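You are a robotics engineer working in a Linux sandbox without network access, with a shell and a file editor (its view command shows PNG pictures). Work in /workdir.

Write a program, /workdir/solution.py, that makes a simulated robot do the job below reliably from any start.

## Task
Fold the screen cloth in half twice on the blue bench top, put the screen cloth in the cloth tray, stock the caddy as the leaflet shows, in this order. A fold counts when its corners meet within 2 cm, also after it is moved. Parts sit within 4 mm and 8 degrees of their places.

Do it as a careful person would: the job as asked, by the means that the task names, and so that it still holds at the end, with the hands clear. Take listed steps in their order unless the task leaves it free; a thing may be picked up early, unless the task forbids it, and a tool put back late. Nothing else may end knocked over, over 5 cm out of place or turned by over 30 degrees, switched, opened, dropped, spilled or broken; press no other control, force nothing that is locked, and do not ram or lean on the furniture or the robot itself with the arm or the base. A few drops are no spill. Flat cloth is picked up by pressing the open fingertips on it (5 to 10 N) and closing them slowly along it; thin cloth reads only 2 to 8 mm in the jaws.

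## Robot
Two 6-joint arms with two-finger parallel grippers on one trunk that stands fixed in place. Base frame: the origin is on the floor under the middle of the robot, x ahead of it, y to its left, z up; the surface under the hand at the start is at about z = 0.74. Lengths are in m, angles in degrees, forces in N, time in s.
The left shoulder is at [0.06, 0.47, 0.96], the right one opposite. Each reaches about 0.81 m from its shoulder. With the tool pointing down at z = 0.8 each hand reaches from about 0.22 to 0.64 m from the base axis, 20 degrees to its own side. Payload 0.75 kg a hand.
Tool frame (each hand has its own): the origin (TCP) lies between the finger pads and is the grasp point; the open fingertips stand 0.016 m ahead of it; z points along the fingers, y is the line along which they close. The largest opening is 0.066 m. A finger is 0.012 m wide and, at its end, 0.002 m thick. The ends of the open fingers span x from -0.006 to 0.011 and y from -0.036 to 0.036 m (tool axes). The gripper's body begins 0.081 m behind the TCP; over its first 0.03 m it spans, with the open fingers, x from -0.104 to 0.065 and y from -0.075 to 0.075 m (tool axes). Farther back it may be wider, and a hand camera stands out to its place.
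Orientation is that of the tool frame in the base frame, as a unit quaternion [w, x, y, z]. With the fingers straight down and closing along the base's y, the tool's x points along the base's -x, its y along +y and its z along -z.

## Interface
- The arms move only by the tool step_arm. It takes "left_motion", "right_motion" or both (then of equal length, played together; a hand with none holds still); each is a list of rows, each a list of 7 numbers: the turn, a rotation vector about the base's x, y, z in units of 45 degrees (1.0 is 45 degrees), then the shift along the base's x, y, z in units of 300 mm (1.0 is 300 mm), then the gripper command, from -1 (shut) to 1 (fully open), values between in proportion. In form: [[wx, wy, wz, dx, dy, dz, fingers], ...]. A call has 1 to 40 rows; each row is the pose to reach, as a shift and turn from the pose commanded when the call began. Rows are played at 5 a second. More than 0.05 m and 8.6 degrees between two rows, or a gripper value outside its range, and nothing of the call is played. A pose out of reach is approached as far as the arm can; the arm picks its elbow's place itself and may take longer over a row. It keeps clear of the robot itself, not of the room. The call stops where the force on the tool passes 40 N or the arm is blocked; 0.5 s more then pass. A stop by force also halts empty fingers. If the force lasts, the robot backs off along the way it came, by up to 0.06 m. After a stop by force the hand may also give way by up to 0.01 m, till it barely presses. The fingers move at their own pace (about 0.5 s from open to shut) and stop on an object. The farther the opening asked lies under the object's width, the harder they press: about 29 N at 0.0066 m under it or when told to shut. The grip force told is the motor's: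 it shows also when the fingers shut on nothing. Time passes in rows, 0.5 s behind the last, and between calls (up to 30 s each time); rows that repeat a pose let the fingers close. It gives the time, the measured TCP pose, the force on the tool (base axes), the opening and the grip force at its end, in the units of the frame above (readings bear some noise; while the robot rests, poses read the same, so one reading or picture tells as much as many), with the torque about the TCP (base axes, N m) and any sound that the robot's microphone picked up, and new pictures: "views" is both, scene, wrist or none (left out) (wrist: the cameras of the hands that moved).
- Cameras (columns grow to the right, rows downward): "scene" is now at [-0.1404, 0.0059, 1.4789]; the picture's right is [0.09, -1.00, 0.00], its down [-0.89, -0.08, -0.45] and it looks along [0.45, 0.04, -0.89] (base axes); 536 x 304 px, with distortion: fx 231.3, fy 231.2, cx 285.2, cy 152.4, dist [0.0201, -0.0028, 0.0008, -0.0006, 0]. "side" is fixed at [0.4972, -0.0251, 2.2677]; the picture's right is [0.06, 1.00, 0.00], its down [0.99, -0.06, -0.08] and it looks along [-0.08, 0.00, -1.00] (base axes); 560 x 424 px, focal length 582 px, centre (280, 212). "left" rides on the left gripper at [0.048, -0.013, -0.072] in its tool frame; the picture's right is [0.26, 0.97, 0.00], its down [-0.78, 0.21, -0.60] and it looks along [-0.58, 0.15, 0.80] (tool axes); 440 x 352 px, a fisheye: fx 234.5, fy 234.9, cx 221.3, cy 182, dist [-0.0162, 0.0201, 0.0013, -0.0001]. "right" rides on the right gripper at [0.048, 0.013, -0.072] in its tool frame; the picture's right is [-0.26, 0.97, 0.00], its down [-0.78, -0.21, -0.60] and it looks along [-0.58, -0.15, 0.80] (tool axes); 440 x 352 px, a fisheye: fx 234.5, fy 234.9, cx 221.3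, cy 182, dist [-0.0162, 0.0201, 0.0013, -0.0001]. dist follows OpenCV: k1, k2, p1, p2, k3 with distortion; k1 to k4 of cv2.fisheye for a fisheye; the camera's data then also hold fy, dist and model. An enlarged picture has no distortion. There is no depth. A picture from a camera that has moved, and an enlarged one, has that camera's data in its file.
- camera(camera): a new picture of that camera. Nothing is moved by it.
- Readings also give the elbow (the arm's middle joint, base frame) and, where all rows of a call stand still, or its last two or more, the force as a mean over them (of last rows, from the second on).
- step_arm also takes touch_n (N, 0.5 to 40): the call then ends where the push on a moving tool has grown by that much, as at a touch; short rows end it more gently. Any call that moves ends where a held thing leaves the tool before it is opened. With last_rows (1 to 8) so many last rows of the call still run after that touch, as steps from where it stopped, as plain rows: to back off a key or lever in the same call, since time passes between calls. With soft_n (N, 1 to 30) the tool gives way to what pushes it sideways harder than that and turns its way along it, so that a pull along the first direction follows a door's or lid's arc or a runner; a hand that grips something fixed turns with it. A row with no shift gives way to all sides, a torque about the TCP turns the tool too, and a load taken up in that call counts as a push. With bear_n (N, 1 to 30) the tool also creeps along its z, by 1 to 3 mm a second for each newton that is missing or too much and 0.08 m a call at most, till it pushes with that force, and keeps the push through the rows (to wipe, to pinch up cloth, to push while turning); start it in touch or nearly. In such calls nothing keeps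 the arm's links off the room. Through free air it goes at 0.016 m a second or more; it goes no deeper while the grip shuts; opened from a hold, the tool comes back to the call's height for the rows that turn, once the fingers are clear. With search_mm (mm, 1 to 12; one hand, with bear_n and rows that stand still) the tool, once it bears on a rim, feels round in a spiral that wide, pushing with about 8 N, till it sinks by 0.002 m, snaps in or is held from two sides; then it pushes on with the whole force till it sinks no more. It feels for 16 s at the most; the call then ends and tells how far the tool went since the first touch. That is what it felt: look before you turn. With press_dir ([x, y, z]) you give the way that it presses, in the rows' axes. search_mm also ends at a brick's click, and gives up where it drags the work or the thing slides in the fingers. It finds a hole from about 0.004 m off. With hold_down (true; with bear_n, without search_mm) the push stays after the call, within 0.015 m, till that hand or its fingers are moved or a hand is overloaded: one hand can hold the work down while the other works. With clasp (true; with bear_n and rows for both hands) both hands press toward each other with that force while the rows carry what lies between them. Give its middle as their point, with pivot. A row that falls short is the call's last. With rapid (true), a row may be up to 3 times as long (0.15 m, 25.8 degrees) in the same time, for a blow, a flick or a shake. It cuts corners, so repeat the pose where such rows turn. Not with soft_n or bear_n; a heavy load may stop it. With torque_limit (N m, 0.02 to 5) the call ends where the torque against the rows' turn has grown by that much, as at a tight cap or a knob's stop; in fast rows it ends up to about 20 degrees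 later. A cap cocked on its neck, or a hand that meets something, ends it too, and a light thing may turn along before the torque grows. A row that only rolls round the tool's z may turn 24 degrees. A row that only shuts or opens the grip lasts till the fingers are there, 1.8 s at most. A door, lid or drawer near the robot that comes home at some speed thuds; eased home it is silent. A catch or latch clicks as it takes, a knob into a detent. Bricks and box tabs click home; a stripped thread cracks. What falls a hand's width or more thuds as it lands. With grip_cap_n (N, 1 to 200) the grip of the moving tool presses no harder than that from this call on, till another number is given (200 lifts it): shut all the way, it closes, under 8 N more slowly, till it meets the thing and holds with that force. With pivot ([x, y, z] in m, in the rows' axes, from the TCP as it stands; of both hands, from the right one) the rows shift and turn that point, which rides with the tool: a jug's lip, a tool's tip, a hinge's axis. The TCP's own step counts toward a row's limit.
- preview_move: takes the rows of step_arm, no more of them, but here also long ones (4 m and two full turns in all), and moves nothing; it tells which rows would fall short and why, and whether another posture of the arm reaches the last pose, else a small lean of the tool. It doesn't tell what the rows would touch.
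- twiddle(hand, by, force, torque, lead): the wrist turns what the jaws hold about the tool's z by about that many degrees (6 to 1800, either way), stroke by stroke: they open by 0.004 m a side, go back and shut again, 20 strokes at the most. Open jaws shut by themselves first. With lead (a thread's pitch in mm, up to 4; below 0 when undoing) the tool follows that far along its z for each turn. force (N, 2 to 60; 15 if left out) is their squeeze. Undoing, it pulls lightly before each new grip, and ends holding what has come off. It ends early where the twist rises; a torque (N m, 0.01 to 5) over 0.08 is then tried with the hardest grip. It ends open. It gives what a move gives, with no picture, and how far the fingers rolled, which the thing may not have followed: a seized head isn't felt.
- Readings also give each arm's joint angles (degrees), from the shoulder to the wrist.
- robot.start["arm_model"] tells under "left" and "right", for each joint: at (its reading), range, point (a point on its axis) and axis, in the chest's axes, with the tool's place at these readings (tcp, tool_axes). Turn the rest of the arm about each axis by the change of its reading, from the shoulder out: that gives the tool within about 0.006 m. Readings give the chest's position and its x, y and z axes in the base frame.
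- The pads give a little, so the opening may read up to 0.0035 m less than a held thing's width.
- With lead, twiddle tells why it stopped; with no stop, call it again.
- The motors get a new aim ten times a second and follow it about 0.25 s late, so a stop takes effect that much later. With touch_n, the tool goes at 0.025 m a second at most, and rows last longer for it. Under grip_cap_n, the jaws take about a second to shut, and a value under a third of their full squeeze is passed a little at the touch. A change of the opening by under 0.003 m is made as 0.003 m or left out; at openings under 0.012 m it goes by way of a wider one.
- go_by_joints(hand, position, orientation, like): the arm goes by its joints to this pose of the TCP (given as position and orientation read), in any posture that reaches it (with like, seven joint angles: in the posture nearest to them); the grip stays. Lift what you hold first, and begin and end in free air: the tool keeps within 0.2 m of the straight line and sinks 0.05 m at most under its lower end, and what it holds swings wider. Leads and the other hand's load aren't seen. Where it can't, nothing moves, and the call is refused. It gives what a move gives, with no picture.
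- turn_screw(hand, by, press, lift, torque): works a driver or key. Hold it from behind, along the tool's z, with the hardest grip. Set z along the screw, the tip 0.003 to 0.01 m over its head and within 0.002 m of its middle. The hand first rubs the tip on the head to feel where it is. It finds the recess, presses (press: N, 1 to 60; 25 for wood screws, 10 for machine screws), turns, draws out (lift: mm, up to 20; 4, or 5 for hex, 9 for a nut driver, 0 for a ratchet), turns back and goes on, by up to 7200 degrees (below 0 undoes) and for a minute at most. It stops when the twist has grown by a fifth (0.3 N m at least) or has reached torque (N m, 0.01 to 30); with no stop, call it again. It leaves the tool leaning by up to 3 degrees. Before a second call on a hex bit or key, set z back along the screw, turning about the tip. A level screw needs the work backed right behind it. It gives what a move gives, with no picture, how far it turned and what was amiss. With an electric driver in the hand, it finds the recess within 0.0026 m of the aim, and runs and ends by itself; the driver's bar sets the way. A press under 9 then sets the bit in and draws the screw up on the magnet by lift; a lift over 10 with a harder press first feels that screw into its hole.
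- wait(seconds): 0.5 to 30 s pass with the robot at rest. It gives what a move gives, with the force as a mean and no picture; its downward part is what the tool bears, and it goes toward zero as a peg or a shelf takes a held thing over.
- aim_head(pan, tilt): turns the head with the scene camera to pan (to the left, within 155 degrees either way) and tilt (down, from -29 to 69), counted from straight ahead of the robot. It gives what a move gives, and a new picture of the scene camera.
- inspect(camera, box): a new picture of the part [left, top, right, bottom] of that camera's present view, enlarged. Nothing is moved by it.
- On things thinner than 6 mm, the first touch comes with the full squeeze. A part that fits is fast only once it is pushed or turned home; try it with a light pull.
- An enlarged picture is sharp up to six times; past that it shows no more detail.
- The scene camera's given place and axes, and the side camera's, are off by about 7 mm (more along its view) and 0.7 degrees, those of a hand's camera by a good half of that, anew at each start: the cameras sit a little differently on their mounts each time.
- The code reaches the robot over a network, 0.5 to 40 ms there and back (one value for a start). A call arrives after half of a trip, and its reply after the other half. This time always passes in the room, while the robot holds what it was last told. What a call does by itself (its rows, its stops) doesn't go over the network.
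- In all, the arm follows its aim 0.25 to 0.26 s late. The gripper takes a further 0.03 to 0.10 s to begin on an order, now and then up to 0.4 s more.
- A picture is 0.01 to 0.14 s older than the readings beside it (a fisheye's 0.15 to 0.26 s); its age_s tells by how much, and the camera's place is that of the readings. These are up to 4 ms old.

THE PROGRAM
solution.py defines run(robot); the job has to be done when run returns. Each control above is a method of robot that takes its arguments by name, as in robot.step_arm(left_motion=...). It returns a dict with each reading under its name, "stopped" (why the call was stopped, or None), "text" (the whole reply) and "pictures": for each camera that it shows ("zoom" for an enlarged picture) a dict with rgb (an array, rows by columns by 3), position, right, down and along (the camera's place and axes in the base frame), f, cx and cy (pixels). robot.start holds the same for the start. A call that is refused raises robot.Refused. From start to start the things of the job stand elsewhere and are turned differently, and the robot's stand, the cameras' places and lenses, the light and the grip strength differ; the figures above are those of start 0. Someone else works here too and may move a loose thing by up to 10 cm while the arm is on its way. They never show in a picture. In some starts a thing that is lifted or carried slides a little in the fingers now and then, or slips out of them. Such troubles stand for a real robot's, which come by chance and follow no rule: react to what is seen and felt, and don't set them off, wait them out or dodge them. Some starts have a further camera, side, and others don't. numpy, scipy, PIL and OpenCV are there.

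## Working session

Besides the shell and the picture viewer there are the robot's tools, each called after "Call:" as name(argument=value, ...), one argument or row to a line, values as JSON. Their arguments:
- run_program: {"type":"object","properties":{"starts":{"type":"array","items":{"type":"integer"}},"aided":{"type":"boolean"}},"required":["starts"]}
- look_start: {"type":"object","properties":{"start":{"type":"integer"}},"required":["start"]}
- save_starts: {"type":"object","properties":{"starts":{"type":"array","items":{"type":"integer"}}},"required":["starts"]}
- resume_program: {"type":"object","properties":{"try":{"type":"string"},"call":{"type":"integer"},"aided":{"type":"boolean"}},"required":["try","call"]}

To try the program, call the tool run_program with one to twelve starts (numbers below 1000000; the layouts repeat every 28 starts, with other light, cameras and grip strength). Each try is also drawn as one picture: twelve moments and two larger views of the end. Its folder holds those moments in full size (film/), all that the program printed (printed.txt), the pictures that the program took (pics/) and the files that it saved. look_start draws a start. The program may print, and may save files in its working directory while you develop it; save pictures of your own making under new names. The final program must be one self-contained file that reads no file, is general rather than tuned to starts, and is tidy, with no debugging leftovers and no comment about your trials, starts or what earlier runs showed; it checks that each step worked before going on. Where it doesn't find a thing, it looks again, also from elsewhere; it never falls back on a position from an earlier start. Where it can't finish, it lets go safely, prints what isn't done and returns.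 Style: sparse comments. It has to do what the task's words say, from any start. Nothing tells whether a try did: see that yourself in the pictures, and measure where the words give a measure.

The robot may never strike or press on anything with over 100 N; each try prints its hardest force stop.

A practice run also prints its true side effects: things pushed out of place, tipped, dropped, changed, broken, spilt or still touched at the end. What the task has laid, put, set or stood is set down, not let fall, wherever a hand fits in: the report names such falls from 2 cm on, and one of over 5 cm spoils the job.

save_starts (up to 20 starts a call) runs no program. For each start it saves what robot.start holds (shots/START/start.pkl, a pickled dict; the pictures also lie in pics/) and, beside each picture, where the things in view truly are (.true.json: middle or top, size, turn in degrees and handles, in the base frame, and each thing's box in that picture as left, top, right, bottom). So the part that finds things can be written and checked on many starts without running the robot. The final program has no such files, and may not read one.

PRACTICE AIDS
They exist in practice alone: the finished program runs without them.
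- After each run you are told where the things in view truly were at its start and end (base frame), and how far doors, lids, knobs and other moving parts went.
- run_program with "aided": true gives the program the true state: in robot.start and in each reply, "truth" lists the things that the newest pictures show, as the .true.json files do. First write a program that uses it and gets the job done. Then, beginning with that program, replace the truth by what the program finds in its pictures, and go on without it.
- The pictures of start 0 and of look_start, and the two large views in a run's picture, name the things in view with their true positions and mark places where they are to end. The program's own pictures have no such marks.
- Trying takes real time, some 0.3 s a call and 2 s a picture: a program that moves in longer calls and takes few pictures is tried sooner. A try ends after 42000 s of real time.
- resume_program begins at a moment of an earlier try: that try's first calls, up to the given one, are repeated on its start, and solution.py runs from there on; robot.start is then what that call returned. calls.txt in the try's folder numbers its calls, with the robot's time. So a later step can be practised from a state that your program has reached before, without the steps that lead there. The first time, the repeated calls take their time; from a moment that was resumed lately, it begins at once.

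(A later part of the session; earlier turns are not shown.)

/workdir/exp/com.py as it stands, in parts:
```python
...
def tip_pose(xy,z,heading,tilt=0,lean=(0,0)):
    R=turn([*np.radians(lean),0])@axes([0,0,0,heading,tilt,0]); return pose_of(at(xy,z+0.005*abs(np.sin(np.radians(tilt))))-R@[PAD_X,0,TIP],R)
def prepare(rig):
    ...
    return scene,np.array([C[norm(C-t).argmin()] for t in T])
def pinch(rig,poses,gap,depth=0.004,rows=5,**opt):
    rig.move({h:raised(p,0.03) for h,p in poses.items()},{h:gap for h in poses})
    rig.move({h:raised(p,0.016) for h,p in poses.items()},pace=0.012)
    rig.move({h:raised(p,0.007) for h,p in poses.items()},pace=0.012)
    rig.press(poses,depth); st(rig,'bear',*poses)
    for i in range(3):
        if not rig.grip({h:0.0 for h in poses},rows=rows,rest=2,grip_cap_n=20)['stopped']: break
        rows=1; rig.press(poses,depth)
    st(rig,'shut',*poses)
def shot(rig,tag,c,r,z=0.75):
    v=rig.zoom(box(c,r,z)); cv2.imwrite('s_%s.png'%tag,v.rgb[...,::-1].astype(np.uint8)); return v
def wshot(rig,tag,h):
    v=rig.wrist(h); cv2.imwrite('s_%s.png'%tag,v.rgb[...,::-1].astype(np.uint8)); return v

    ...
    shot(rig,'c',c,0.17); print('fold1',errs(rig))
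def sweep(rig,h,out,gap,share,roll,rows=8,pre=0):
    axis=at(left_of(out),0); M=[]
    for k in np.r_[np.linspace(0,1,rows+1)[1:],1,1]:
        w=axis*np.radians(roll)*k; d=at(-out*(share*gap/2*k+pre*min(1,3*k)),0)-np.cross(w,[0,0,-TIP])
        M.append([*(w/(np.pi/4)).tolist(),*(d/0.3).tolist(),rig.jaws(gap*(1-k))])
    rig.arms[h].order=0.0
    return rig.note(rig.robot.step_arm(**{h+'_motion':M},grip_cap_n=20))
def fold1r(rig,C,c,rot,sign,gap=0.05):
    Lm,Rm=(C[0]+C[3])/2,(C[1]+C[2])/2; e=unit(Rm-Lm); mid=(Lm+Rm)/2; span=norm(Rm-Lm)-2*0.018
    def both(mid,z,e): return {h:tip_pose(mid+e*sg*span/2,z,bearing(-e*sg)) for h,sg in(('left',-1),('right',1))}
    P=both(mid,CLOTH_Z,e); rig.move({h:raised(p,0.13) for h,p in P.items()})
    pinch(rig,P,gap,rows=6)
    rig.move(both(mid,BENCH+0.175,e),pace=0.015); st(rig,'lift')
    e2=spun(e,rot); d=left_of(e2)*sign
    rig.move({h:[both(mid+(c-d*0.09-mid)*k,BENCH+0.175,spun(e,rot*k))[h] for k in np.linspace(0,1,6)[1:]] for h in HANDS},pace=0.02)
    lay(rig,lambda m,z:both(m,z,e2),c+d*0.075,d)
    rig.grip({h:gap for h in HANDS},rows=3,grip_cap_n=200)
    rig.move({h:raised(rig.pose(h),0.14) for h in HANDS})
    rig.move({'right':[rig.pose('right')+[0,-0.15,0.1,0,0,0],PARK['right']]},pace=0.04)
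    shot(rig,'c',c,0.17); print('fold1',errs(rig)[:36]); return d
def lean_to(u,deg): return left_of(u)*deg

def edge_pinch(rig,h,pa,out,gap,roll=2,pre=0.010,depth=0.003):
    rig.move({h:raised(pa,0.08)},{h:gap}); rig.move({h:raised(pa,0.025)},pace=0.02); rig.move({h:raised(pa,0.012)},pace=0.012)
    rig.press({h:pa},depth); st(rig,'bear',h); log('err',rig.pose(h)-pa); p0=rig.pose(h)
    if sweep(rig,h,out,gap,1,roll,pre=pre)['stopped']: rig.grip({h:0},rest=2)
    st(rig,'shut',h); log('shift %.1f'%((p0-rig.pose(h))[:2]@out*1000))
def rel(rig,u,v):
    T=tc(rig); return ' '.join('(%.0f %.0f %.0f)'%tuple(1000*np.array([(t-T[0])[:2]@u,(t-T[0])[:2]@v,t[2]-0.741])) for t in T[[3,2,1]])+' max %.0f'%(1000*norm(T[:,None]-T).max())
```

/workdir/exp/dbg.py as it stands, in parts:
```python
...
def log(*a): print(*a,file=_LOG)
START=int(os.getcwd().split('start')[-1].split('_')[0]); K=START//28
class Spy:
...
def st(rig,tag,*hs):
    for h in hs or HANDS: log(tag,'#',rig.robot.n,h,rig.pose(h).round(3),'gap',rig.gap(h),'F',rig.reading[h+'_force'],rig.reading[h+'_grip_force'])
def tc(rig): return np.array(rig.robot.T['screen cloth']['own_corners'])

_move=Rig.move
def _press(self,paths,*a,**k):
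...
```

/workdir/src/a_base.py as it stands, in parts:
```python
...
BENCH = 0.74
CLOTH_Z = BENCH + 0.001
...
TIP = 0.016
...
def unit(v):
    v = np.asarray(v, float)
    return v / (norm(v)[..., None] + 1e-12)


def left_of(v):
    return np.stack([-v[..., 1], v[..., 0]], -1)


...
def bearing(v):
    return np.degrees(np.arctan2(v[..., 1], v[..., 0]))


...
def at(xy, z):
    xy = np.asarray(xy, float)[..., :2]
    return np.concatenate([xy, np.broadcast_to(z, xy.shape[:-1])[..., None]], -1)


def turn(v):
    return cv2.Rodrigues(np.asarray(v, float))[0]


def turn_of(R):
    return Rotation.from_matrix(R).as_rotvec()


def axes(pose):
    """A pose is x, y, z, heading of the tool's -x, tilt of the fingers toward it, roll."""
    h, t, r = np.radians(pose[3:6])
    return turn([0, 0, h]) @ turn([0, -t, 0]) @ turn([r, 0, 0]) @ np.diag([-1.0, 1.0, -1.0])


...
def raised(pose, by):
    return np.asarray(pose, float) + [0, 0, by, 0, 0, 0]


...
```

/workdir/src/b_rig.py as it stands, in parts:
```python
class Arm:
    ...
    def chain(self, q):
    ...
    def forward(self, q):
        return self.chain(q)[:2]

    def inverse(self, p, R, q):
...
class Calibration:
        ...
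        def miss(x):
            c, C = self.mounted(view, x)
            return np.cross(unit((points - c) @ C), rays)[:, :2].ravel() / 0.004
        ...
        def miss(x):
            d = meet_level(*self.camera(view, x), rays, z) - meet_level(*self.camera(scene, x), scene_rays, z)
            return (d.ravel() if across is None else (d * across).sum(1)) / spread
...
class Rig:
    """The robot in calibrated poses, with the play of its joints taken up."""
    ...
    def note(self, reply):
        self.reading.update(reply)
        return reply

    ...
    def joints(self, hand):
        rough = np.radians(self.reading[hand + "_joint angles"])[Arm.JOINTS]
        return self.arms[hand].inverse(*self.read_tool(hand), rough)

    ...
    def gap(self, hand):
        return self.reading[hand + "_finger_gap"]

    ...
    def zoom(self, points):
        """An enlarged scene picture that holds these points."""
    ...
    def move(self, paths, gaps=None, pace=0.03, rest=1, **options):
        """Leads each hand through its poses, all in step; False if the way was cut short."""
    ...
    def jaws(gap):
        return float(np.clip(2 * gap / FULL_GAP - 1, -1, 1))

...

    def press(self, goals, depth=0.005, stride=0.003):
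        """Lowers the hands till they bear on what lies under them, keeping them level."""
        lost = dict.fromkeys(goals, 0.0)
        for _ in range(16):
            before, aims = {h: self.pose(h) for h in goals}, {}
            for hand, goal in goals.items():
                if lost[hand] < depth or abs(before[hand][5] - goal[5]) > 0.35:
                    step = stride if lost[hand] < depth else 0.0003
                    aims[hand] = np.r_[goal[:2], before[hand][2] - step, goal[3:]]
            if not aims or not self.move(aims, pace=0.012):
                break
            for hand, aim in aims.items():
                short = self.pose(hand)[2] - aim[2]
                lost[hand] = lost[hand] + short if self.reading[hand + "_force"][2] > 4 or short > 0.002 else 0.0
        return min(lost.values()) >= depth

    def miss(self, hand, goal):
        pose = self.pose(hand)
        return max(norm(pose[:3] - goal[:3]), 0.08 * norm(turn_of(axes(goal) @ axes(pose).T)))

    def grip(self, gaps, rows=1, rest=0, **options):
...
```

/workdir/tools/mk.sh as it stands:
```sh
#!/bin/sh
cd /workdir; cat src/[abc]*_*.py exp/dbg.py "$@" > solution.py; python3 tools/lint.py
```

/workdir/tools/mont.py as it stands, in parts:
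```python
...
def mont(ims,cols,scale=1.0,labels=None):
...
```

```bash
cd /workdir; cat > tools/an17.py <<'E'
import sys,pickle,numpy as np
exec(open('src/a_base.py').read()); exec(open('src/b_rig.py').read())
np.set_printoptions(precision=2,suppress=True,linewidth=220,floatmode='fixed')
def load(d,h):
    P=pickle.load(open(d+'/log.pkl','rb')); arm=Arm(P['start'],h); out=[]
    for tag,dd,r in P['L']:
        w,x,y,z=r[h+'_orientation']; p=np.array(r[h+'_position']); R=Rotation.from_quat([x,y,z,w]).as_matrix()
        q=arm.inverse(p,R,np.radians(r[h+'_joint angles'])[Arm.JOINTS])
        if not out: pc,Rc=p.copy(),R.copy()
        pc=pc+dd[3:]/1000; Rc=turn(np.radians(dd[:3]))@Rc; qc=arm.inverse(pc,Rc,q)
        _,_,pts,dirs=arm.chain(q); J=np.c_[np.cross(dirs,p-pts),dirs].T
        W=np.r_[r[h+'_force'],r[h+'_ft_torque']]
        out.append((tag,np.degrees(qc-q),-J.T@W,W,(p-pc)*1000,np.degrees(q),p))
    return out
if __name__=='__main__':
    o=load(sys.argv[1],sys.argv[2])
    for i,(tag,e,tau,W,dp,q,p) in enumerate(o): print('%-10s'%tag[:10],e,tau,W[:3].round(0).astype(int),'z%.1f'%(p[2]*1000-740))
E
python3 tools/an17.py runs/022_start22 left
```

```text
0          [0.00 0.00 0.00 0.00 0.00 0.00] [ 0.25  1.85  1.66  0.09  0.35 -0.01] [ 2 -3  4] z118.4
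up         [-0.01 -1.89 -0.32 -0.00  0.01  0.11] [ 0.17 -3.33 -3.03  0.13 -0.78  0.00] [-3  5 -6] z129.7
down       [-0.05 -0.19  0.78  0.00 -0.60  0.04] [ 0.02  2.80  2.21  0.04  0.33 -0.01] [ 2 -3  5] z120.6
up         [-0.06 -1.95 -0.70  0.01  0.28  0.07] [ 0.06 -3.41 -2.71  0.03 -0.46 -0.02] [-2  4 -6] z127.3
stair down [-0.06 -1.81 -0.24  0.01 -0.30  0.05] [ 0.55 -1.92 -1.42  0.24 -0.34  0.02] [ 0  2 -3] z127.8
stair down [-0.04 -1.70  0.18 -0.02 -0.52  0.08] [ 0.32 -0.21  1.36  0.17  1.06  0.00] [ 4 -6 -1] z127.9
stair down [-0.10 -1.39  0.21  0.02 -0.45  0.12] [0.03 0.72 3.19 0.06 2.14 0.03] [  7 -11   0] z127.9
stair down [-0.07 -1.20  0.34 -0.02 -0.44  0.15] [ 0.25  2.30  4.26  0.06  2.33 -0.04] [  7 -11   3] z127.2
stair down [-0.08 -1.09  0.50  0.04 -0.46  0.12] [ 0.76  2.24  3.91  0.23  2.05 -0.00] [  8 -10   3] z126.0
stair down [-0.09 -0.83  0.20  0.02 -0.27  0.12] [-0.27  2.34  3.94 -0.12  2.01 -0.02] [  6 -11   3] z123.9
stair down [-0.08 -0.55  0.20 -0.02 -0.22  0.15] [0.28 2.14 3.23 0.11 1.49 0.00] [ 5 -8  3] z123.4
stair down [-0.14 -0.44  0.32  0.06 -0.36  0.06] [ 0.20  2.12  2.37  0.07  0.78 -0.04] [ 3 -5  4] z122.0
stair down [-0.11 -0.30  0.41  0.04 -0.43  0.09] [ 0.30  2.63  2.84  0.10  0.94 -0.01] [ 4 -5  4] z120.7
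stair down [-0.10 -0.16  0.56  0.00 -0.40  0.10] [ 0.34  2.23  1.88  0.08  0.33 -0.04] [ 2 -3  4] z119.7
fast down  [-0.15 -0.13  0.28  0.00 -0.15  0.06] [ 0.27  2.58  2.10  0.08  0.38 -0.02] [ 2 -3  5] z88.6
s          [-0.16 -0.32  0.55  0.04 -0.54  0.03] [-0.12  1.66  0.45 -0.04 -0.60 -0.02] [-1  1  4] z86.1
slow down  [-0.10 -0.07  0.45 -0.07 -0.47  0.14] [ 0.39  2.29  1.69  0.12  0.15 -0.04] [ 2 -2  4] z77.9
s          [-0.16 -0.04  0.39  0.00 -0.35  0.05] [ 0.15  2.41  1.99  0.05  0.37 -0.02] [ 2 -3  4] z75.9
stair up   [-0.14 -0.31  0.06  0.02  0.08  0.07] [ 0.08  0.39 -0.15  0.04 -0.13 -0.03] [-1  2  1] z74.9
stair up   [-0.13 -0.62  0.02 -0.04  0.20  0.11] [-0.11  0.78  1.45 -0.04  1.07  0.01] [ 2 -3  0] z74.8
stair up   [-0.16 -0.88 -0.13  0.02  0.12  0.06] [ 0.55 -1.68 -1.95  0.18 -0.64 -0.00] [-2  5 -2] z74.8
stair up   [-0.17 -1.13 -0.19 -0.02  0.02  0.07] [-0.35 -1.43 -1.27 -0.11 -0.18 -0.02] [-2  2 -3] z75.2
stair up   [-0.16 -1.32 -0.47 -0.01  0.32  0.07] [-0.26 -1.54 -1.74 -0.01 -0.53  0.01] [-3  4 -2] z75.2
stair up   [-0.13 -1.57 -0.51 -0.05  0.20  0.12] [-0.27 -1.88 -1.67 -0.05 -0.30  0.04] [-2  3 -3] z75.8
stair up   [-0.15 -1.84 -0.49 -0.01  0.13  0.13] [ 0.13 -2.84 -2.12  0.03 -0.26 -0.04] [-2  3 -5] z76.4
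stair up   [-0.16 -2.05 -0.55  0.01  0.23  0.11] [ 0.01 -3.02 -1.86  0.04  0.01 -0.03] [-1  2 -6] z77.3
up         [-0.10 -2.45 -0.43 -0.10  0.01  0.21] [ 0.29 -3.39 -2.12  0.14  0.05  0.03] [-1  2 -7] z104.2
ax3        [-0.36 -0.12 -0.60 -0.02  0.30  0.01] [-0.52 -2.58 -5.96 -0.15 -3.80 -0.01] [-12  17  -2] z124.3
ax3        [ 0.10 -2.53  0.52 -0.05 -0.45  0.49] [0.23 1.04 5.55 0.04 4.00 0.00] [ 12 -18  -2] z108.1
ax3        [-0.21 -0.04 -0.61 -0.02  0.24  0.16] [ 0.00 -2.33 -5.64  0.06 -3.63 -0.03] [-11  17  -2] z124.9
stair ax3  [-0.03 -0.34 -0.08 -0.02 -0.00  0.34] [-0.27 -0.50 -2.14 -0.03 -1.64  0.03] [-5  7  0] z124.9
stair ax3  [ 0.03 -0.64  0.47 -0.02 -0.25  0.51] [0.58 1.76 1.94 0.22 0.72 0.02] [ 4 -4  3] z124.8
stair ax3  [-0.07 -0.88  0.35  0.02 -0.20  0.29] [0.20 2.40 3.29 0.09 1.55 0.04] [ 6 -8  3] z122.0
stair ax3  [-0.05 -1.12  0.32 -0.03 -0.18  0.32] [0.36 1.84 3.36 0.13 1.83 0.02] [ 7 -9  2] z119.6
stair ax3  [ 0.02 -1.42  0.56 -0.05 -0.54  0.40] [ 0.22  1.02  2.51  0.04  1.50 -0.01] [ 5 -8  1] z118.1
ax4        [-0.47 -2.35  0.25 -0.04 -0.28 -0.08] [-0.65  0.39  5.09 -0.29  3.69 -0.04] [ 10 -18  -3] z108.9
ax4        [-0.04 -0.16 -0.37 -0.10  0.02  0.35] [ 0.09 -2.30 -5.89  0.12 -3.79  0.04] [-11  18  -1] z125.1
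ax4        [-0.50 -2.43  0.47 -0.04 -0.42 -0.00] [-0.24  0.71  5.20 -0.12  3.67 -0.04] [ 11 -17  -2] z109.2
stair ax4  [-0.35 -2.08 -0.10 -0.04 -0.20  0.15] [-0.16 -1.44  1.18 -0.02  1.63  0.03] [ 4 -7 -5] z109.5
stair ax4  [-0.23 -1.75 -0.46  0.00  0.08  0.25] [-0.22 -2.80 -2.81 -0.01 -0.81  0.01] [-4  5 -5] z110.6
stair ax4  [-0.11 -1.28 -0.77  0.02  0.33  0.37] [-0.20 -3.01 -3.51 -0.03 -1.26  0.03] [-5  7 -5] z113.2
stair ax4  [-0.03 -0.96 -0.56  0.04  0.21  0.44] [ 0.09 -3.01 -4.21  0.13 -1.83  0.04] [-6 10 -4] z117.1
stair ax4  [-0.07 -0.70 -0.29  0.08 -0.07  0.38] [ 0.20 -2.63 -4.65  0.14 -2.38  0.04] [-7 12 -3] z120.7
rot0       [ 0.21 -0.09 -0.51 -0.58  0.17  0.63] [ 0.54 -1.99 -5.36  0.13 -3.42  0.03] [-10  17  -1] z125.1
rot0       [-0.28 -2.24  0.12 -0.06 -0.08  0.27] [-0.79  0.65  5.21 -0.32  3.64  0.04] [ 10 -18  -2] z108.9
rot0       [ 0.03 -0.28 -0.11 -0.16 -0.22  0.44] [ 0.14 -1.90 -5.26  0.03 -3.24  0.03] [-10  15  -1] z125.4
rot1       [-0.24  0.23 -0.98 -0.01  0.58  0.33] [-0.55 -2.03 -5.44  0.09 -3.41  0.01] [-11  15  -1] z125.6
rot1       [ 0.18 -2.50  0.50 -0.36 -0.32  0.37] [-0.10  0.88  5.18 -0.06  3.55 -0.03] [ 11 -17  -2] z108.4
rot1       [-0.20 -0.86 -0.21 -0.18  0.06  0.48] [-0.60 -2.49 -4.56 -0.11 -2.42 -0.03] [-9 11 -3] z119.6
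rot2       [-0.23 -0.85 -0.26  0.03  0.18  0.25] [ 0.17 -1.34 -2.19  0.01 -0.97 -0.00] [-3  6 -2] z119.5
rot2       [-0.17 -0.76 -0.39 -0.20  0.31  0.18] [ 0.63 -1.04 -2.53  0.19 -1.40 -0.02] [-4  8 -1] z119.7
rot2       [-0.17 -0.81 -0.27  0.05  0.18  0.29] [ 0.60 -0.38 -0.40  0.11 -0.03 -0.01] [ 0  2 -1] z119.8
approach   [-0.25  0.09  0.17 -0.07 -0.35  0.39] [-0.46  2.63  2.23 -0.09  0.44  0.02] [ 2 -4  4] z55.2
contact    [-0.27  0.23 -0.09 -0.07 -0.24  0.23] [0.19 2.53 2.39 0.12 0.62 0.02] [ 3 -4  4] z52.3
contact    [-0.25  0.27 -0.09 -0.07 -0.27  0.25] [0.13 2.92 2.46 0.07 0.52 0.02] [ 3 -4  5] z49.6
contact    [-0.27  0.05 -0.02 -0.05 -0.28  0.37] [ 0.11  1.73  1.19  0.05  0.02 -0.02] [ 1 -2  3] z45.0
contact    [-0.26  0.12  0.01 -0.05 -0.38  0.37] [ 0.15  2.04  0.70  0.13 -0.51  0.01] [0 1 5] z42.7
contact    [-0.18  0.18  0.03 -0.23 -0.49  0.39] [-0.14  2.05  0.97 -0.06 -0.27 -0.01] [0 0 4] z40.4
contact    [-0.25 -0.02  0.08 -0.10 -0.56  0.26] [-0.21  1.36 -0.20  0.00 -0.91  0.01] [-2  2  4] z35.8
contact    [-0.21  0.08  0.06 -0.23 -0.42  0.48] [-0.43  2.39  2.06 -0.09  0.43  0.02] [ 2 -4  4] z33.6
contact    [-0.21  0.06  0.00 -0.23 -0.34  0.48] [ 0.22  1.98  0.82  0.10 -0.35  0.00] [0 0 4] z30.2
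contact    [-0.20  0.26 -0.12 -0.18 -0.17  0.51] [0.15 2.84 2.29 0.08 0.45 0.00] [ 2 -3  5] z28.4
contact    [-0.22  0.21 -0.17 -0.15 -0.22  0.47] [-0.25  1.82  0.71 -0.05 -0.35 -0.03] [0 0 4] z24.7
contact    [-0.26  0.14 -0.17 -0.05 -0.22  0.39] [-0.21  1.44  0.55  0.02 -0.32  0.01] [0 0 3] z21.1
contact    [-0.23  0.33 -0.21 -0.05 -0.37  0.40] [-0.55  2.70  0.28 -0.14 -1.03 -0.01] [-3  2  7] z19.6
contact    [-0.17  0.57 -0.06 -0.23 -0.79  0.56] [-0.84  4.13  0.17 -0.13 -1.71 -0.01] [-5  4 11] z19.5
contact    [-0.23  0.92 -0.07 -0.07 -0.94  0.37] [-0.42  5.01 -0.63  0.05 -2.74 -0.03] [-7  9 15] z19.6
contact    [-0.18  1.30 -0.15 -0.20 -1.02  0.27] [-0.21  6.86  0.61  0.12 -2.54 -0.16] [-6  8 18] z19.7
contact    [-0.21  1.58 -0.07 -0.04 -1.19 -0.21] [ 0.11  7.93  0.87  0.24 -2.76 -0.21] [-6  9 21] z19.6
contact    [-0.18  1.96 -0.17 -0.13 -0.99 -0.38] [-0.39  9.59  1.59  0.09 -2.87 -0.30] [-7  8 24] z19.6
contact    [-0.19  2.27 -0.14 -0.07 -1.07 -0.69] [ 0.34 10.39  1.13  0.36 -3.51 -0.35] [-8 12 27] z19.5
contact    [-0.21  2.68 -0.24 -0.01 -1.13 -0.74] [-0.45 11.92  2.05  0.24 -3.48 -0.35] [-8 10 30] z19.8
release    [-0.21  2.31 -0.14 -0.02 -0.86 -0.73] [-0.30  9.78  0.04  0.21 -3.97 -0.33] [-11  14  27] z19.9
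release    [-0.20  1.95 -0.08 -0.02 -0.56 -0.71] [-0.24  9.85  2.00  0.17 -2.25 -0.31] [-7  8 23] z19.9
release    [-0.20  1.64 -0.10 -0.02 -0.23 -0.71] [-0.38  6.99 -0.15  0.10 -2.68 -0.27] [-9 11 19] z20.0
release    [-0.21  1.22  0.08 -0.00 -0.15 -0.48] [-0.37  7.22  2.90  0.14 -0.48 -0.21] [-2  2 15] z20.0
release    [-0.22  0.85  0.18  0.02 -0.04 -0.13] [ 0.13  5.69  2.31  0.29 -0.21 -0.09] [-1  2 11] z20.1
release    [-0.18  0.58 -0.02 -0.09  0.49  0.23] [-0.60  5.40  2.73  0.01  0.23 -0.03] [-1  0 10] z19.8
release    [-0.19  0.21  0.06 -0.07  0.62  0.46] [-0.43  3.91  3.21  0.14  1.21  0.12] [ 2 -4  5] z19.8
release    [-0.18 -0.07 -0.01 -0.09  0.56  0.59] [-0.06  3.28  3.07  0.10  1.31  0.06] [ 3 -4  4] z19.9
away       [-0.14 -2.29 -0.64 -0.02  0.37  0.62] [-0.26 -3.58 -2.35 -0.05 -0.11  0.03] [-2  2 -7] z57.2
```

```bash
cd /workdir; for k in 50 78; do echo == $k; python3 tools/an17.py runs/022_start$k left | grep -E "^(up|down|fast|slow|approach|contact|away|ax3|ax4)" | awk '{print}' | cut -c1-55,88-130; done; echo right; python3 tools/an17.py runs/022_start50 right | grep -E "^(up|down|fast|slow|approach|away|ax3|ax4|rot)" | cut -c1-55,88-130
```

```text
== 50
up         [ 0.06 -0.34 -0.38 -0.01  0.31 -0.05] [-0.12[-1  1 -7] z146.9
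down       [ 0.04  2.08 -0.07  0.00 -0.10  0.04] [-0.22[ 1 -2  5] z136.9
up         [ 0.09 -0.23 -0.65 -0.01  0.46 -0.02] [-0.07[-1  1 -8] z146.5
fast down  [ 0.10  1.95  0.20  0.00 -0.24 -0.01] [-0.14[ 2 -2  4] z107.2
slow down  [ 0.08  2.10 -0.40  0.08  0.11 -0.08] [-0.14[ 0 -1  5] z93.7
up         [ 0.22 -0.08 -0.79  0.10  0.51 -0.18] [ 0.02[-1  2 -8] z127.1
ax3        [ 0.07  1.80 -0.71  0.03  0.47 -0.17] [-0.21[-9 10 -1] z142.2
ax3        [ 0.43 -0.32  0.31 -0.04 -0.15  0.10] [ 0.55[ 11 -12  -2] z130.3
ax3        [ 0.14  1.70 -0.53  0.13  0.45 -0.15] [-0.37[-10  11  -2] z142.3
ax4        [ 0.03 -0.11  0.18  0.11 -0.00 -0.25] [-0.14[  9 -11  -2] z131.3
ax4        [ 0.35  1.78 -0.60  0.05  0.38  0.10] [ 0.41[-8 12 -2] z142.4
ax4        [ 0.02 -0.16  0.25  0.11 -0.02 -0.26] [-0.17[ 10 -12  -1] z131.2
approach   [ 0.16  2.42 -0.70 -0.17  0.45 -0.07] [-0.18[ 2 -3  5] z52.6
contact    [ 0.16  2.53 -0.93 -0.13  0.72 -0.09] [-0.39[ 2 -3  4] z49.6
contact    [ 0.16  2.52 -0.90 -0.17  0.53 -0.07] [-0.01[ 2 -2  5] z46.7
contact    [ 0.16  2.46 -1.02 -0.17  0.71 -0.07] [ 0.01[ 2 -3  6] z42.8
contact    [ 0.15  2.53 -1.06 -0.17  0.68 -0.08] [-0.34[ 0 -2  4] z40.2
contact    [ 0.17  2.61 -1.14 -0.13  0.85 -0.08] [ 0.10[ 3 -3  5] z37.5
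contact    [ 0.16  2.60 -1.19 -0.13  0.90 -0.09] [ 0.18[ 2 -2  4] z34.3
contact    [ 0.18  2.59 -1.15 -0.17  0.71 -0.03] [ 0.06[ 3 -3  5] z31.4
contact    [ 0.18  2.63 -1.25 -0.18  0.78 -0.04] [ 0.20[ 3 -2  5] z28.3
contact    [ 0.15  2.61 -1.30 -0.17  0.85 -0.06] [-0.31[ 1 -2  5] z25.0
contact    [ 0.16  2.69 -1.42 -0.18  0.89 -0.06] [-0.07[ 1 -2  4] z22.2
contact    [ 0.15  2.69 -1.46 -0.08  0.83 -0.13] [ 0.22[0 1 6] z19.1
contact    [ 0.17  3.09 -1.56 -0.14  0.79 -0.07] [-0.20[-2  2 11] z18.8
contact    [ 0.19  3.46 -1.59 -0.20  0.69  0.11] [-0.54[-4  3 16] z18.6
contact    [ 0.14  3.84 -1.62 -0.12  0.67  0.12] [-0.35[-5  5 19] z18.4
contact    [ 0.14  4.22 -1.63 -0.13  0.30  0.12] [-0.56[-9  9 23] z18.3
contact    [ 0.15  4.61 -1.60 -0.22 -0.03 -0.15] [-0.58[-8  7 32] z18.4
away       [ 0.28  0.23 -1.42 -0.15  0.96 -0.21] [-0.30[-2  2 -8] z68.8
== 78
up         [ 0.04 -1.85 -0.40 -0.04  0.37  0.12] [ 0.02[-2  4 -7] z128.1
down       [ 0.02  0.03  0.24 -0.02 -0.11  0.03] [0.13   5] z118.3
up         [ 0.09 -1.86 -0.48 -0.04  0.46  0.16] [-0.43[-4  4 -6] z127.6
fast down  [ 0.13  0.03  0.28 -0.07 -0.40  0.15] [-0.38[ 0 -2  4] z88.4
slow down  [ 0.11 -0.22  0.67  0.00 -0.45  0.10] [-0.27[ 2 -4  4] z76.0
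up         [ 0.27 -2.48 -0.45 -0.10  0.23  0.22] [ 0.18[-1  2 -7] z102.3
ax3        [ 0.12 -0.43  0.01 -0.18 -0.02  0.17] [-0.03[-11  17  -1] z122.9
ax3        [ 0.38 -2.62  0.72 -0.06 -0.40  0.45] [0.48 17  -2] z106.7
ax3        [ 0.09 -0.32  0.08 -0.18 -0.20  0.13] [-0.37[-12  17  -1] z124.3
ax4        [ 0.12 -2.65  0.76 -0.19 -0.52  0.08] [-0.02[ 11 -17  -2] z107.2
ax4        [ 0.50 -0.32 -0.20 -0.19  0.07  0.45] [ 0.05[-10  16  -1] z122.9
ax4        [ 0.13 -2.62  0.70 -0.19 -0.49  0.10] [-0.05[ 11 -17  -3] z107.2
approach   [ 0.08  0.08  0.15 -0.03 -0.07 -0.02] [-0.09[ 2 -3  6] z57.0
contact    [ 0.10  0.18 -0.02 -0.03  0.00  0.00] [-0.45[ 2 -4  4] z54.1
contact    [ 0.14 -0.09  0.05 -0.08 -0.05  0.07] [-0.16[ 0 -1  4] z49.0
contact    [ 0.14 -0.05  0.09 -0.07 -0.14  0.06] [-0.47[-1  0  5] z46.6
contact    [ 0.12 -0.09  0.07  0.00  0.02  0.01] [-0.36[-1  0  5] z43.1
contact    [ 0.08 -0.00 -0.09 -0.00  0.09 -0.13] [ 0.05[0 1 3] z40.2
contact    [ 0.12 -0.02  0.13  0.00 -0.11 -0.10] [ 0.46[1 0 3] z38.0
contact    [ 0.09  0.01  0.07 -0.00 -0.08 -0.12] [-0.23[ 0 -1  4] z35.0
contact    [ 0.12  0.02 -0.00 -0.00 -0.02 -0.09] [-0.02[0 0 4] z31.8
contact    [ 0.11 -0.01  0.11  0.00 -0.10 -0.11] [-0.13[0 0 4] z29.0
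contact    [ 0.12  0.08  0.00  0.00 -0.08 -0.10] [ 0.36[1 0 4] z26.3
contact    [ 0.12  0.09  0.05  0.00 -0.14 -0.09] [-0.17[-1  1  4] z23.6
contact    [ 0.14  0.14  0.04  0.00 -0.18 -0.08] [-0.28[ 0 -1  4] z21.0
contact    [ 0.18  0.46 -0.17 -0.14 -0.07  0.03] [-0.03[-1  2  9] z20.0
contact    [ 0.19  0.74 -0.08 -0.13 -0.43  0.03] [-0.20[-4  5 13] z19.9
contact    [ 0.16  1.10 -0.14 -0.05 -0.64 -0.08] [-0.31[-6  7 15] z19.9
contact    [ 0.15  1.39 -0.12  0.00 -0.70 -0.45] [-0.31[-11  16  19] z19.6
contact    [ 0.15  1.68 -0.02  0.01 -1.08 -0.46] [-0.20[-6  8 22] z19.6
contact    [ 0.18  2.02 -0.04 -0.02 -1.24 -0.56] [ 0.07[-9 12 25] z19.6
contact    [ 0.14  2.31  0.03  0.04 -1.35 -0.63] [ 0.01[-10  14  28] z19.5
away       [ 0.22 -2.47 -0.20  0.01 -0.04  0.27] [ 0.04[-1  2 -7] z59.7
right
up         [-0.12 -0.58 -0.88  0.01  0.47 -0.12] [-0.05[-9 -3 -6] z278.4
down       [-0.13  0.04 -0.17  0.04  0.24 -0.14] [ 0.08[3 1 4] z256.5
up         [-0.13 -0.66 -0.75  0.01  0.44 -0.12] [ 0.14[-8 -3 -6] z278.4
fast down  [-0.14  0.09  0.19 -0.00 -0.28 -0.14] [-0.24[1 1 5] z228.7
slow down  [-0.20 -0.08  0.11  0.11 -0.07 -0.23] [-0.00[2 1 5] z215.1
up         [-0.18 -1.94 -0.68  0.12  0.27 -0.19] [ 0.10[-1 -1 -7] z249.6
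ax3        [-0.30  0.09 -0.88  0.10  0.39 -0.31] [-0.27[-12  -4  -5] z263.2
ax3        [-0.05 -1.98  0.03  0.06  0.10 -0.06] [0.33   3] z252.9
ax3        [-0.27 -0.02 -0.65  0.10  0.27 -0.28] [-0.32[-13  -4  -5] z263.6
ax4        [-0.03 -0.15 -0.45  0.19  0.16 -0.05] [ 0.52[-12  -6  -5] z263.6
ax4        [-0.28 -1.82 -0.02  0.07 -0.01 -0.28] [-0.23[15  6  2] z253.4
ax4        [-0.06 -0.12 -0.51  0.19  0.19 -0.07] [-0.03[-13  -5  -6] z263.5
rot0       [-0.43 -1.81  0.34  0.36 -0.21 -0.33] [-0.10[12  5  3] z255.1
rot0       [-0.09 -0.03 -0.72  0.02  0.47 -0.23] [ 0.21[-13  -6  -4] z263.2
rot0       [-0.35 -1.09  0.14  0.13  0.03 -0.25] [-0.19[8 4 4] z259.6
rot1       [-0.23 -0.19 -0.44  0.08  0.22  0.00] [-0.39[-15  -5  -6] z263.4
rot1       [-0.01 -2.12  0.37 -0.08 -0.31  0.10] [0.12   3] z253.0
rot1       [-0.15 -0.14 -0.54  0.05  0.18 -0.04] [-0.45[-13  -4  -5] z263.2
rot2       [-0.15 -0.16 -0.52  0.05  0.18 -0.37] [-0.30[-5 -1  0] z263.2
rot2       [-0.11 -0.10 -0.61 -0.02  0.34  0.11] [-0.00[-4 -2  0] z263.2
rot2       [-0.16 -0.16 -0.53  0.09  0.28 -0.17] [-0.41[-4 -1 -1] z263.2
approach   [-0.12  0.23 -0.21 -0.03  0.24 -0.11] [ 0.07[2 1 4] z173.4
away       [-0.13 -2.01 -0.71  0.03  0.25 -0.13] [-0.13[-1  0 -7] z190.1
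```

```bash
cd /workdir
cat tools/tab2.py | head -40; python3 - <<'E'
import sys,json,numpy as np,cv2
def truth(s):
    T={}
    for c in('side','scene'):
        J=json.load(open(f'shots/{s}/pics/000_{c}.true.json'))
        for t in (J if isinstance(J,list) else J['things']): T[t['name']]=t
    return T
ims=[]
for s in range(28):
    T=truth(s); im=np.full((215,330,3),255,np.uint8); P=lambda p:(int((0.65-p[1])*260),int((0.95-p[0])*260))
    b=T['blue bench top']['top']; cv2.rectangle(im,P((b[0]+.345,b[1]+.62)),P((b[0]-.345,b[1]-.62)),(255,200,150),-1)
    cv2.fillPoly(im,[np.array([P(p) for p in T['screen cloth']['own_corners']])],(0,220,255))
    t=T['cloth tray inside']['top']; cv2.rectangle(im,P((t[0]+.115,t[1]+.115)),P((t[0]-.115,t[1]-.115)),(90,90,90),1)
    for n,t in T.items():
        c=t.get('centre',t.get('middle',t.get('top')))
        if n=='cleaning caddy':
            a=np.radians(t['yaw']); R=np.array([[np.cos(a),np.sin(a)],[-np.sin(a),np.cos(a)]])
            cv2.polylines(im,[np.array([P(c[:2]+np.array(q)@R) for q in((.12,.0625),(.12,-.0625),(-.12,-.0625),(-.12,.0625))])],True,(0,0,0))
        elif any(w in n for w in('bottle','spray','tub','blower','brush','torch')): cv2.circle(im,P(c),4,(0,0,200),-1)
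    cv2.circle(im,P((.06,.47)),int(.592*260),(0,150,0)); cv2.circle(im,P((.06,-.47)),int(.592*260),(150,0,150))
    cv2.putText(im,str(s),(3,14),0,.5,(0,0,0)); ims.append(im)
sys.path.insert(0,'tools'); from mont import mont
cv2.imwrite('v/layouts.png',mont(ims,5))
E
```

```text
import json,glob,numpy as np
np.set_printoptions(precision=2,suppress=True,linewidth=200)
def truth(s):
    T={}
    for f in glob.glob(f'/workdir/shots/{s}/pics/*.true.json'):
        d=json.load(open(f)); d=d if isinstance(d,list) else d.get('things',d.get('truth'))
        for t in d: T[t['name']]=t
    return T
if __name__=='__main__':
  for s in range(28):
    T=truth(s); C=np.array(T['screen cloth']['own_corners'])[:,:2]; c=C.mean(0)
    L=(C[0]+C[3])/2; R=(C[1]+C[2])/2; e=(R-L)/np.linalg.norm(R-L); L=L+e*.016; R=R-e*.016
    P=[(np.linalg.norm(np.array(t['centre'][:2])-R),n) for n,t in T.items() if n.split()[-1] in('bottle','spray','tube','blower','brush','torch','tub')]
    b=T['blue bench top']; bc=b.get('centre',b.get('top')); g=lambda n:(lambda t:t.get('centre',t.get('top',[0,0])))(T.get(n,{})); tr=g('cloth tray inside'); ca=g('cleaning caddy')
    ymax=max(t['centre'][1] for n,t in T.items() if n.split()[-1] in('bottle','spray','tube','blower','brush','torch','tub'))
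    print(s,'c',c,'yaw %3.0f'%(np.degrees(np.arctan2(e[1],e[0]))+90),'reach L %.2f R %.2f'%(np.linalg.norm(L-[.06,.47]),np.linalg.norm(R-[.06,-.47])),'part %.3f'%min(P)[0],'ymax %.2f'%ymax,'edge %.2f'%(bc[0]-.345),'tray',np.array(tr[:2]),'caddy',np.array(ca[:2]))
```

View /workdir/v/layouts.png

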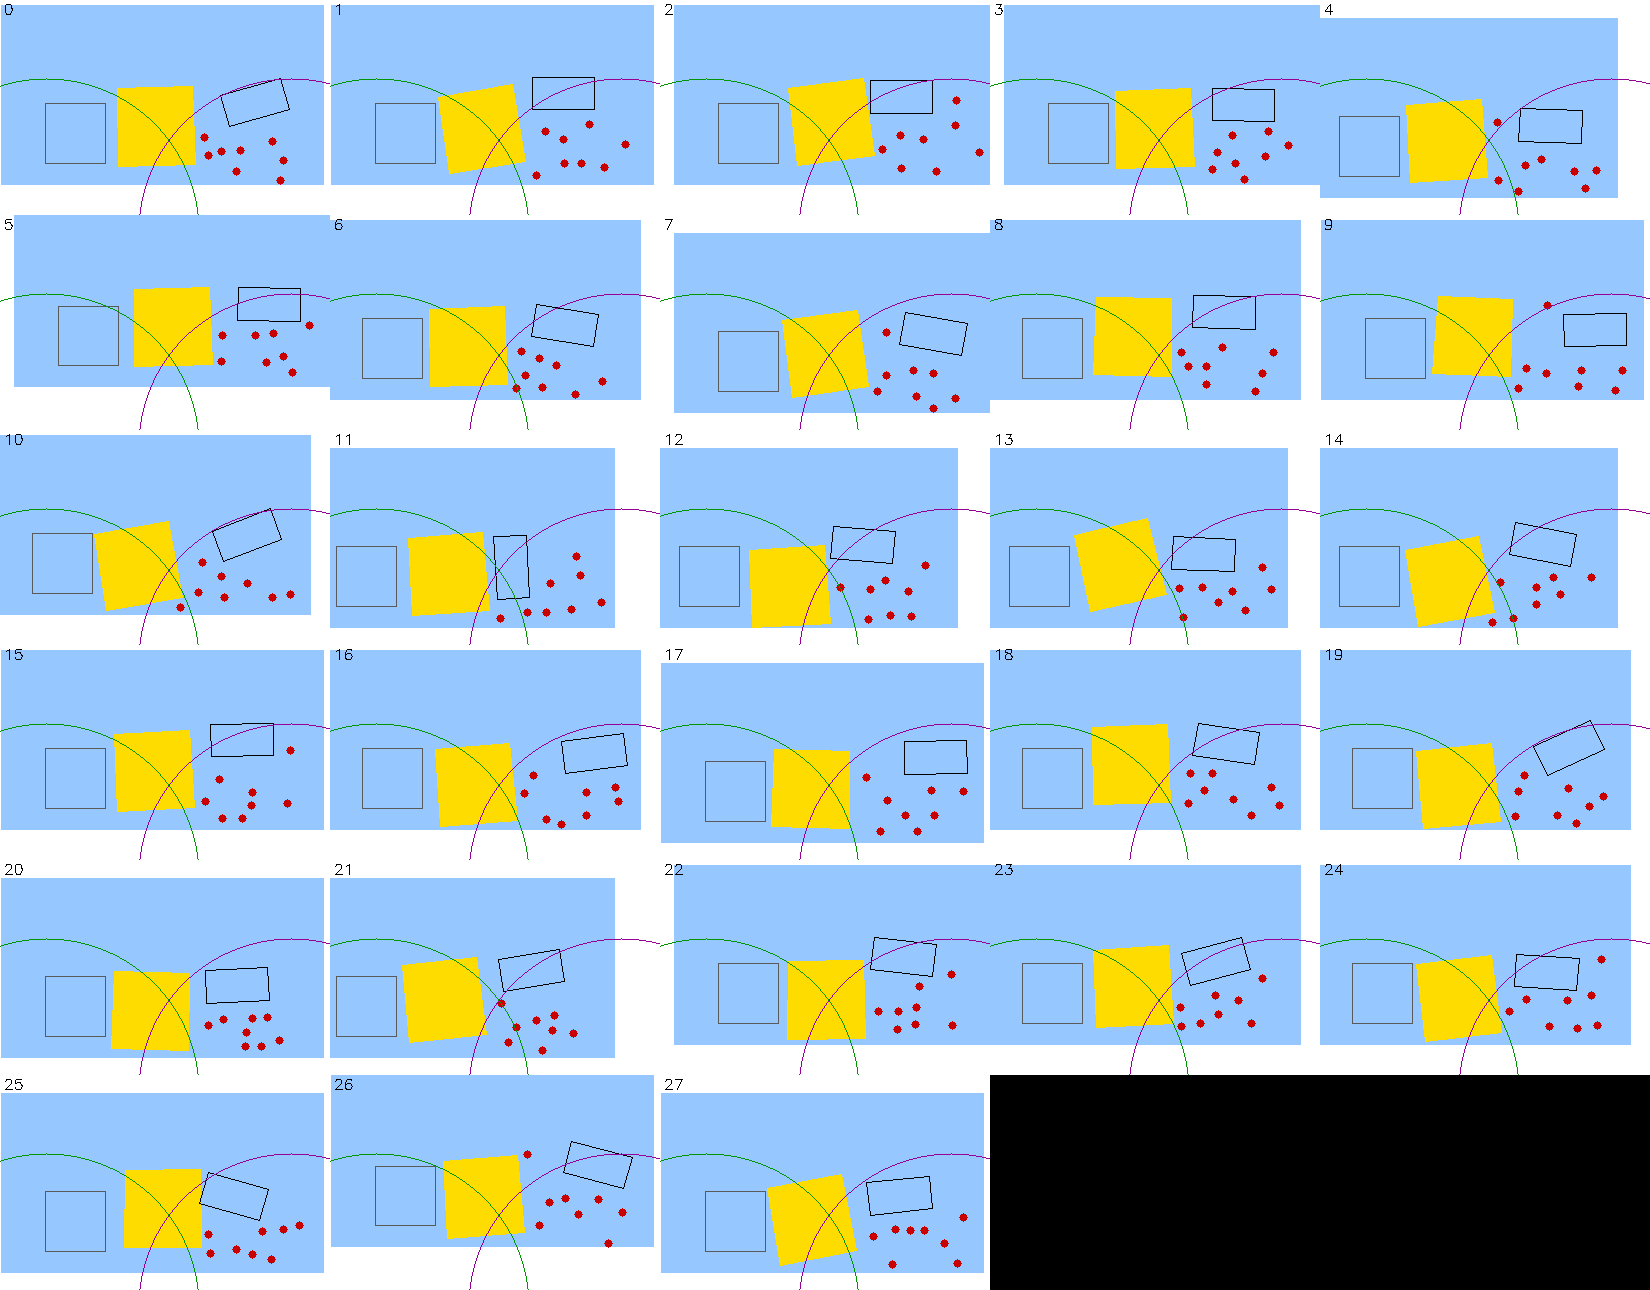

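```bash
cd /workdir; python3 - <<'E'
s=open('src/b_rig.py').read()
a=s.index('    def press(self'); b=s.index('    def miss(self')
s=s[:a]+'''    def push(self, steps, **options):
        """Plain rows of turn (degrees), shift and opening, which keep whatever the hand bears on."""
        motions, aims = {}, {}
        for hand, rows in steps.items():
            arm, q, rows = self.arms[hand], self.joints(hand), np.reshape(rows, (-1, 7))
            motions[hand + "_motion"] = [[*(r[:3] / 45).tolist(), *(r[3:6] / 0.3).tolist(), self.jaws(r[6])] for r in rows]
            p, R = arm.forward(q + arm.slack)
            aims[hand] = arm.inverse(p + rows[-1, 3:6], turn(np.radians(rows[-1, :3])) @ R, q + arm.slack)
            arm.order = rows[-1, 6]
        stopped = self.note(self.robot.step_arm(**motions, **options))["stopped"]
        for hand, aim in aims.items():
            self.arms[hand].slack = (aim - self.joints(hand)) * ("force" not in (stopped or ""))
        return not stopped

    def press(self, goals, force=6.0):
        """Lowers the hands till they bear on what lies under them; True if all do."""
        falling = dict(goals)
        for _ in range(14):
            before, steps = {h: self.pose(h) for h in falling}, {}
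            for hand, goal in falling.items():
                missing = FRICTION + force - self.reading[hand + "_force"][2]
                step = np.clip(before[hand][2] - goal[2], 0, 0.012) + np.clip(missing / STIFFNESS, 0.001, 0.003)
                level = np.degrees(turn_of(axes(goal) @ axes(before[hand]).T)) * [0.5, 0.5, 0]
                steps[hand] = [*np.clip(level, -0.5, 0.5), 0, 0, -step, self.arms[hand].order]
            if not self.push(steps):
                return False
            for hand, row in steps.items():
                stalled = before[hand][2] - self.pose(hand)[2] < -0.6 * row[5]
                if stalled and self.reading[hand + "_force"][2] > FRICTION + force - 1:
                    del falling[hand]
            if not falling:
                return True
        return False

'''+s[b:]
open('src/b_rig.py','w').write(s)
s=open('src/a_base.py').read()
s=s.replace("UP = np","FRICTION = 4.5\nSTIFFNESS = 1300\nUP = np")
open('src/a_base.py','w').write(s)
s=open('exp/dbg.py').read()
s=s[:s.index('_move=Rig.move')]+'''_push=Rig.push
def _p(self,steps,**k):
    r=_push(self,steps,**k)
    for h,p in steps.items():
        if np.size(p)==7: log('  step',h,'%.1f got %.1f roll %.1f'%(p[5]*1000,(self.pose(h)[2]-0.74)*1000,self.pose(h)[5]),self.reading[h+'_force'])
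    return r
Rig.push=_p
'''
open('exp/dbg.py','w').write(s)
s=open('exp/com.py').read()
a=s.index('def pinch('); b=s.index('def shot(')
s=s[:a]+'''def touch(rig,poses,gap,force=6):
    rig.move({h:raised(p,0.045) for h,p in poses.items()},{h:gap for h in poses})
    rig.move({h:raised(p,0.013) for h,p in poses.items()},pace=0.012)
    rig.press(poses,force); st(rig,'bear',*poses)
    for h in poses: log('err',(rig.pose(h)-poses[h])*[1e3,1e3,1e3,1,1,1])
def pinch(rig,poses,gap,force=7,rows=5,**opt):
    touch(rig,poses,gap,force)
    for i in range(3):
        if not rig.grip({h:0.0 for h in poses},rows=rows,rest=2,grip_cap_n=20)['stopped']: break
        rows=1; rig.press(poses,force)
    st(rig,'shut',*poses)
'''+s[b:]
a=s.index('def sweep('); b=s.index('def fold1r(')
s=s[:a]+'''def sweep(rig,h,out,gap,share,roll,rows=8,pre=0,end=0,cap=20):
    axis=at(left_of(out),0); M=[]
    for k in np.r_[np.linspace(0,1,rows+1)[1:],1,1]:
        w=axis*roll*k; d=at(-out*(share*(gap-end)/2*k+pre*min(1,3*k)),0)-np.cross(np.radians(w),[0,0,-TIP])
        M.append([*w,*d,gap+(end-gap)*k])
    return rig.push({h:M},grip_cap_n=cap)
'''+s[b:]
a=s.index('def edge_pinch('); b=s.index('def rel(')
s=s[:a]+'''def edge_pinch(rig,h,pa,out,gap,roll=2,pre=0.010,force=6,rows=8):
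    rig.move({h:raised(pa,0.08)},{h:gap}); touch(rig,{h:pa},gap,force); p0=rig.pose(h)
    if not sweep(rig,h,out,gap,1,roll,rows,pre=pre): rig.grip({h:0},rest=2)
    st(rig,'shut',h); sh=(p0-rig.pose(h))[:2]@out*1000; log('shift %.1f'%sh); return sh
'''+s[b:]
open('exp/com.py','w').write(s)
E
cat > exp/e18.py <<'E'
def frame(rig,D,d):
    Q=tc(rig)[:,:2]+D; A,B=(Q[0]+Q[3])/2,(Q[1]+Q[2])/2; u=unit(A-B); v=left_of(u)*np.sign(left_of(u)@d); return Q,A,B,u,v
def offs(rig,u,v):
    T=tc(rig); return 'c3-c0 (%.0f %.0f) c2-c1 (%.0f %.0f) len %.0f %.0f'%tuple(1000*np.r_[(T[3]-T[0])[:2]@u,(T[3]-T[0])[:2]@v,(T[2]-T[1])[:2]@u,(T[2]-T[1])[:2]@v,(T[0]-T[1])[:2]@u,(T[3]-T[2])[:2]@u])
def skew(rig,D,d,kind,by,force,inset):
    h='left'; Q,A,B,u,v=frame(rig,D,d); T0=tc(rig); P=lambda s,ln:tip_pose(A+v*inset+u*s,CLOTH_Z+0.002,bearing(-v),5,lean_to(u,ln))
    if kind=='drag':
        touch(rig,{h:P(-0.03,0)},0.004,force); p0=rig.pose(h); rig.push({h:[[0,0,0,*at(u*(by+0.005)*k,0),0.004] for k in(.25,.5,.75,1,1)]})
    else:
        touch(rig,{h:P(-0.004,2.5)},0.06,force); p0=rig.pose(h); sweep(rig,h,-u,0.06,1,0.5,4,0.003,0.06-by,200)
    mv=(rig.pose(h)-p0)[:2]@u; rig.move({h:raised(rig.pose(h),0.03)},pace=0.012); rig.move({h:rig.pose(h)+[0,0.05,0.12,0,0,0]}); shot(rig,'k',(A+B)/2+v*0.07,0.17)
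    print(kind,by,force,inset,'mv %.0f base %.0f'%(mv*1000,(tc(rig)-T0)[0,:2]@u*1000),offs(rig,u,v))
def trial(rig,D,d,n,roll,ramp,tilt,force,off,pre,inset,hard):
    h='left'; gap=0.064; Q,A,B,u,v=frame(rig,D,d); end=B+v*inset+u*min((Q[1]-B)@u,(Q[2]-B)@u); before=offs(rig,u,v); T0=tc(rig)
    pose=lambda s,z,ln:tip_pose(end+u*s,z,bearing(-v),tilt,lean_to(u,ln))
    sh=edge_pinch(rig,h,pose(gap/2-off,CLOTH_Z+0.001,-roll),-u,gap,ramp,pre,force); g0=rig.gap(h)
    rig.push({h:[[0,0,0,0,0,z,0] for z in(0.004,0.008,0.012,0.012,0.012)]},grip_cap_n=200 if hard else 20); g1=rig.gap(h); wshot(rig,'b%d'%n,h)
    s0=(rig.pose(h)[:2]-end)@u
    rig.move({h:[pose(s0+0.01,BENCH+0.035,0),pose(s0+0.04,BENCH+0.08,0)]},pace=0.015); g2=rig.gap(h); shot(rig,'d%d'%n,end+u*0.06,0.12,0.76); M=(tc(rig)-T0)*1000
    log('R',dict(n=n,roll=roll,ramp=ramp,tilt=tilt,force=force,off=off,pre=pre,inset=inset,hard=hard,sh=round(sh),g=[g0,g1,g2],c1=[round(M[1,:2]@u),round(M[1,2])],c2=[round(M[2,:2]@u),round(M[2,2])],c0=round(M[0,:2]@u),c3=round(M[3,:2]@u),before=before))
    back=max(0,M[0,:2]@u/1000)
    rig.move({h:[pose(s0+0.01,BENCH+0.035,0),pose(0.055-back,BENCH+0.012,0)]},pace=0.015)
    rig.move({h:pose(0.055-back-0.032,BENCH+0.012,0)},{h:gap},pace=0.01,grip_cap_n=200)
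    rig.move({h:[pose(-0.02,BENCH+0.012,0),pose(-0.02,BENCH+0.07,0),pose(0.05,BENCH+0.13,0)]},pace=0.02); shot(rig,'e%d'%n,(A+B)/2+v*0.07,0.17)
def run(robot):
    rig=Rig(Spy(robot)); rng=np.random.default_rng(START); ch=lambda *a:a[rng.integers(len(a))]
    scene,C=prepare(rig); D=(C-tc(rig)[:,:2]).mean(0); c=np.array([0.39,0.02])
    d=fold1r(rig,C,c,-40,-1); Q,A,B,u,v=frame(rig,D,d); print(offs(rig,u,v))
    skew(rig,D,d,['drag','anchor'][K%2],0.012,[3,7][K//2%2],[0.025,0.04,0.06][K//4%3])
    for n in range(4):
        trial(rig,D,d,n,ch(2,3.5),ch(2,5),ch(8,20),ch(4,9),ch(0.005,0.010),ch(0.004,0.010),ch(0.055,0.075),ch(0,1))
E
tools/mk.sh exp/com.py exp/e18.py
```

```text
(no output)
```

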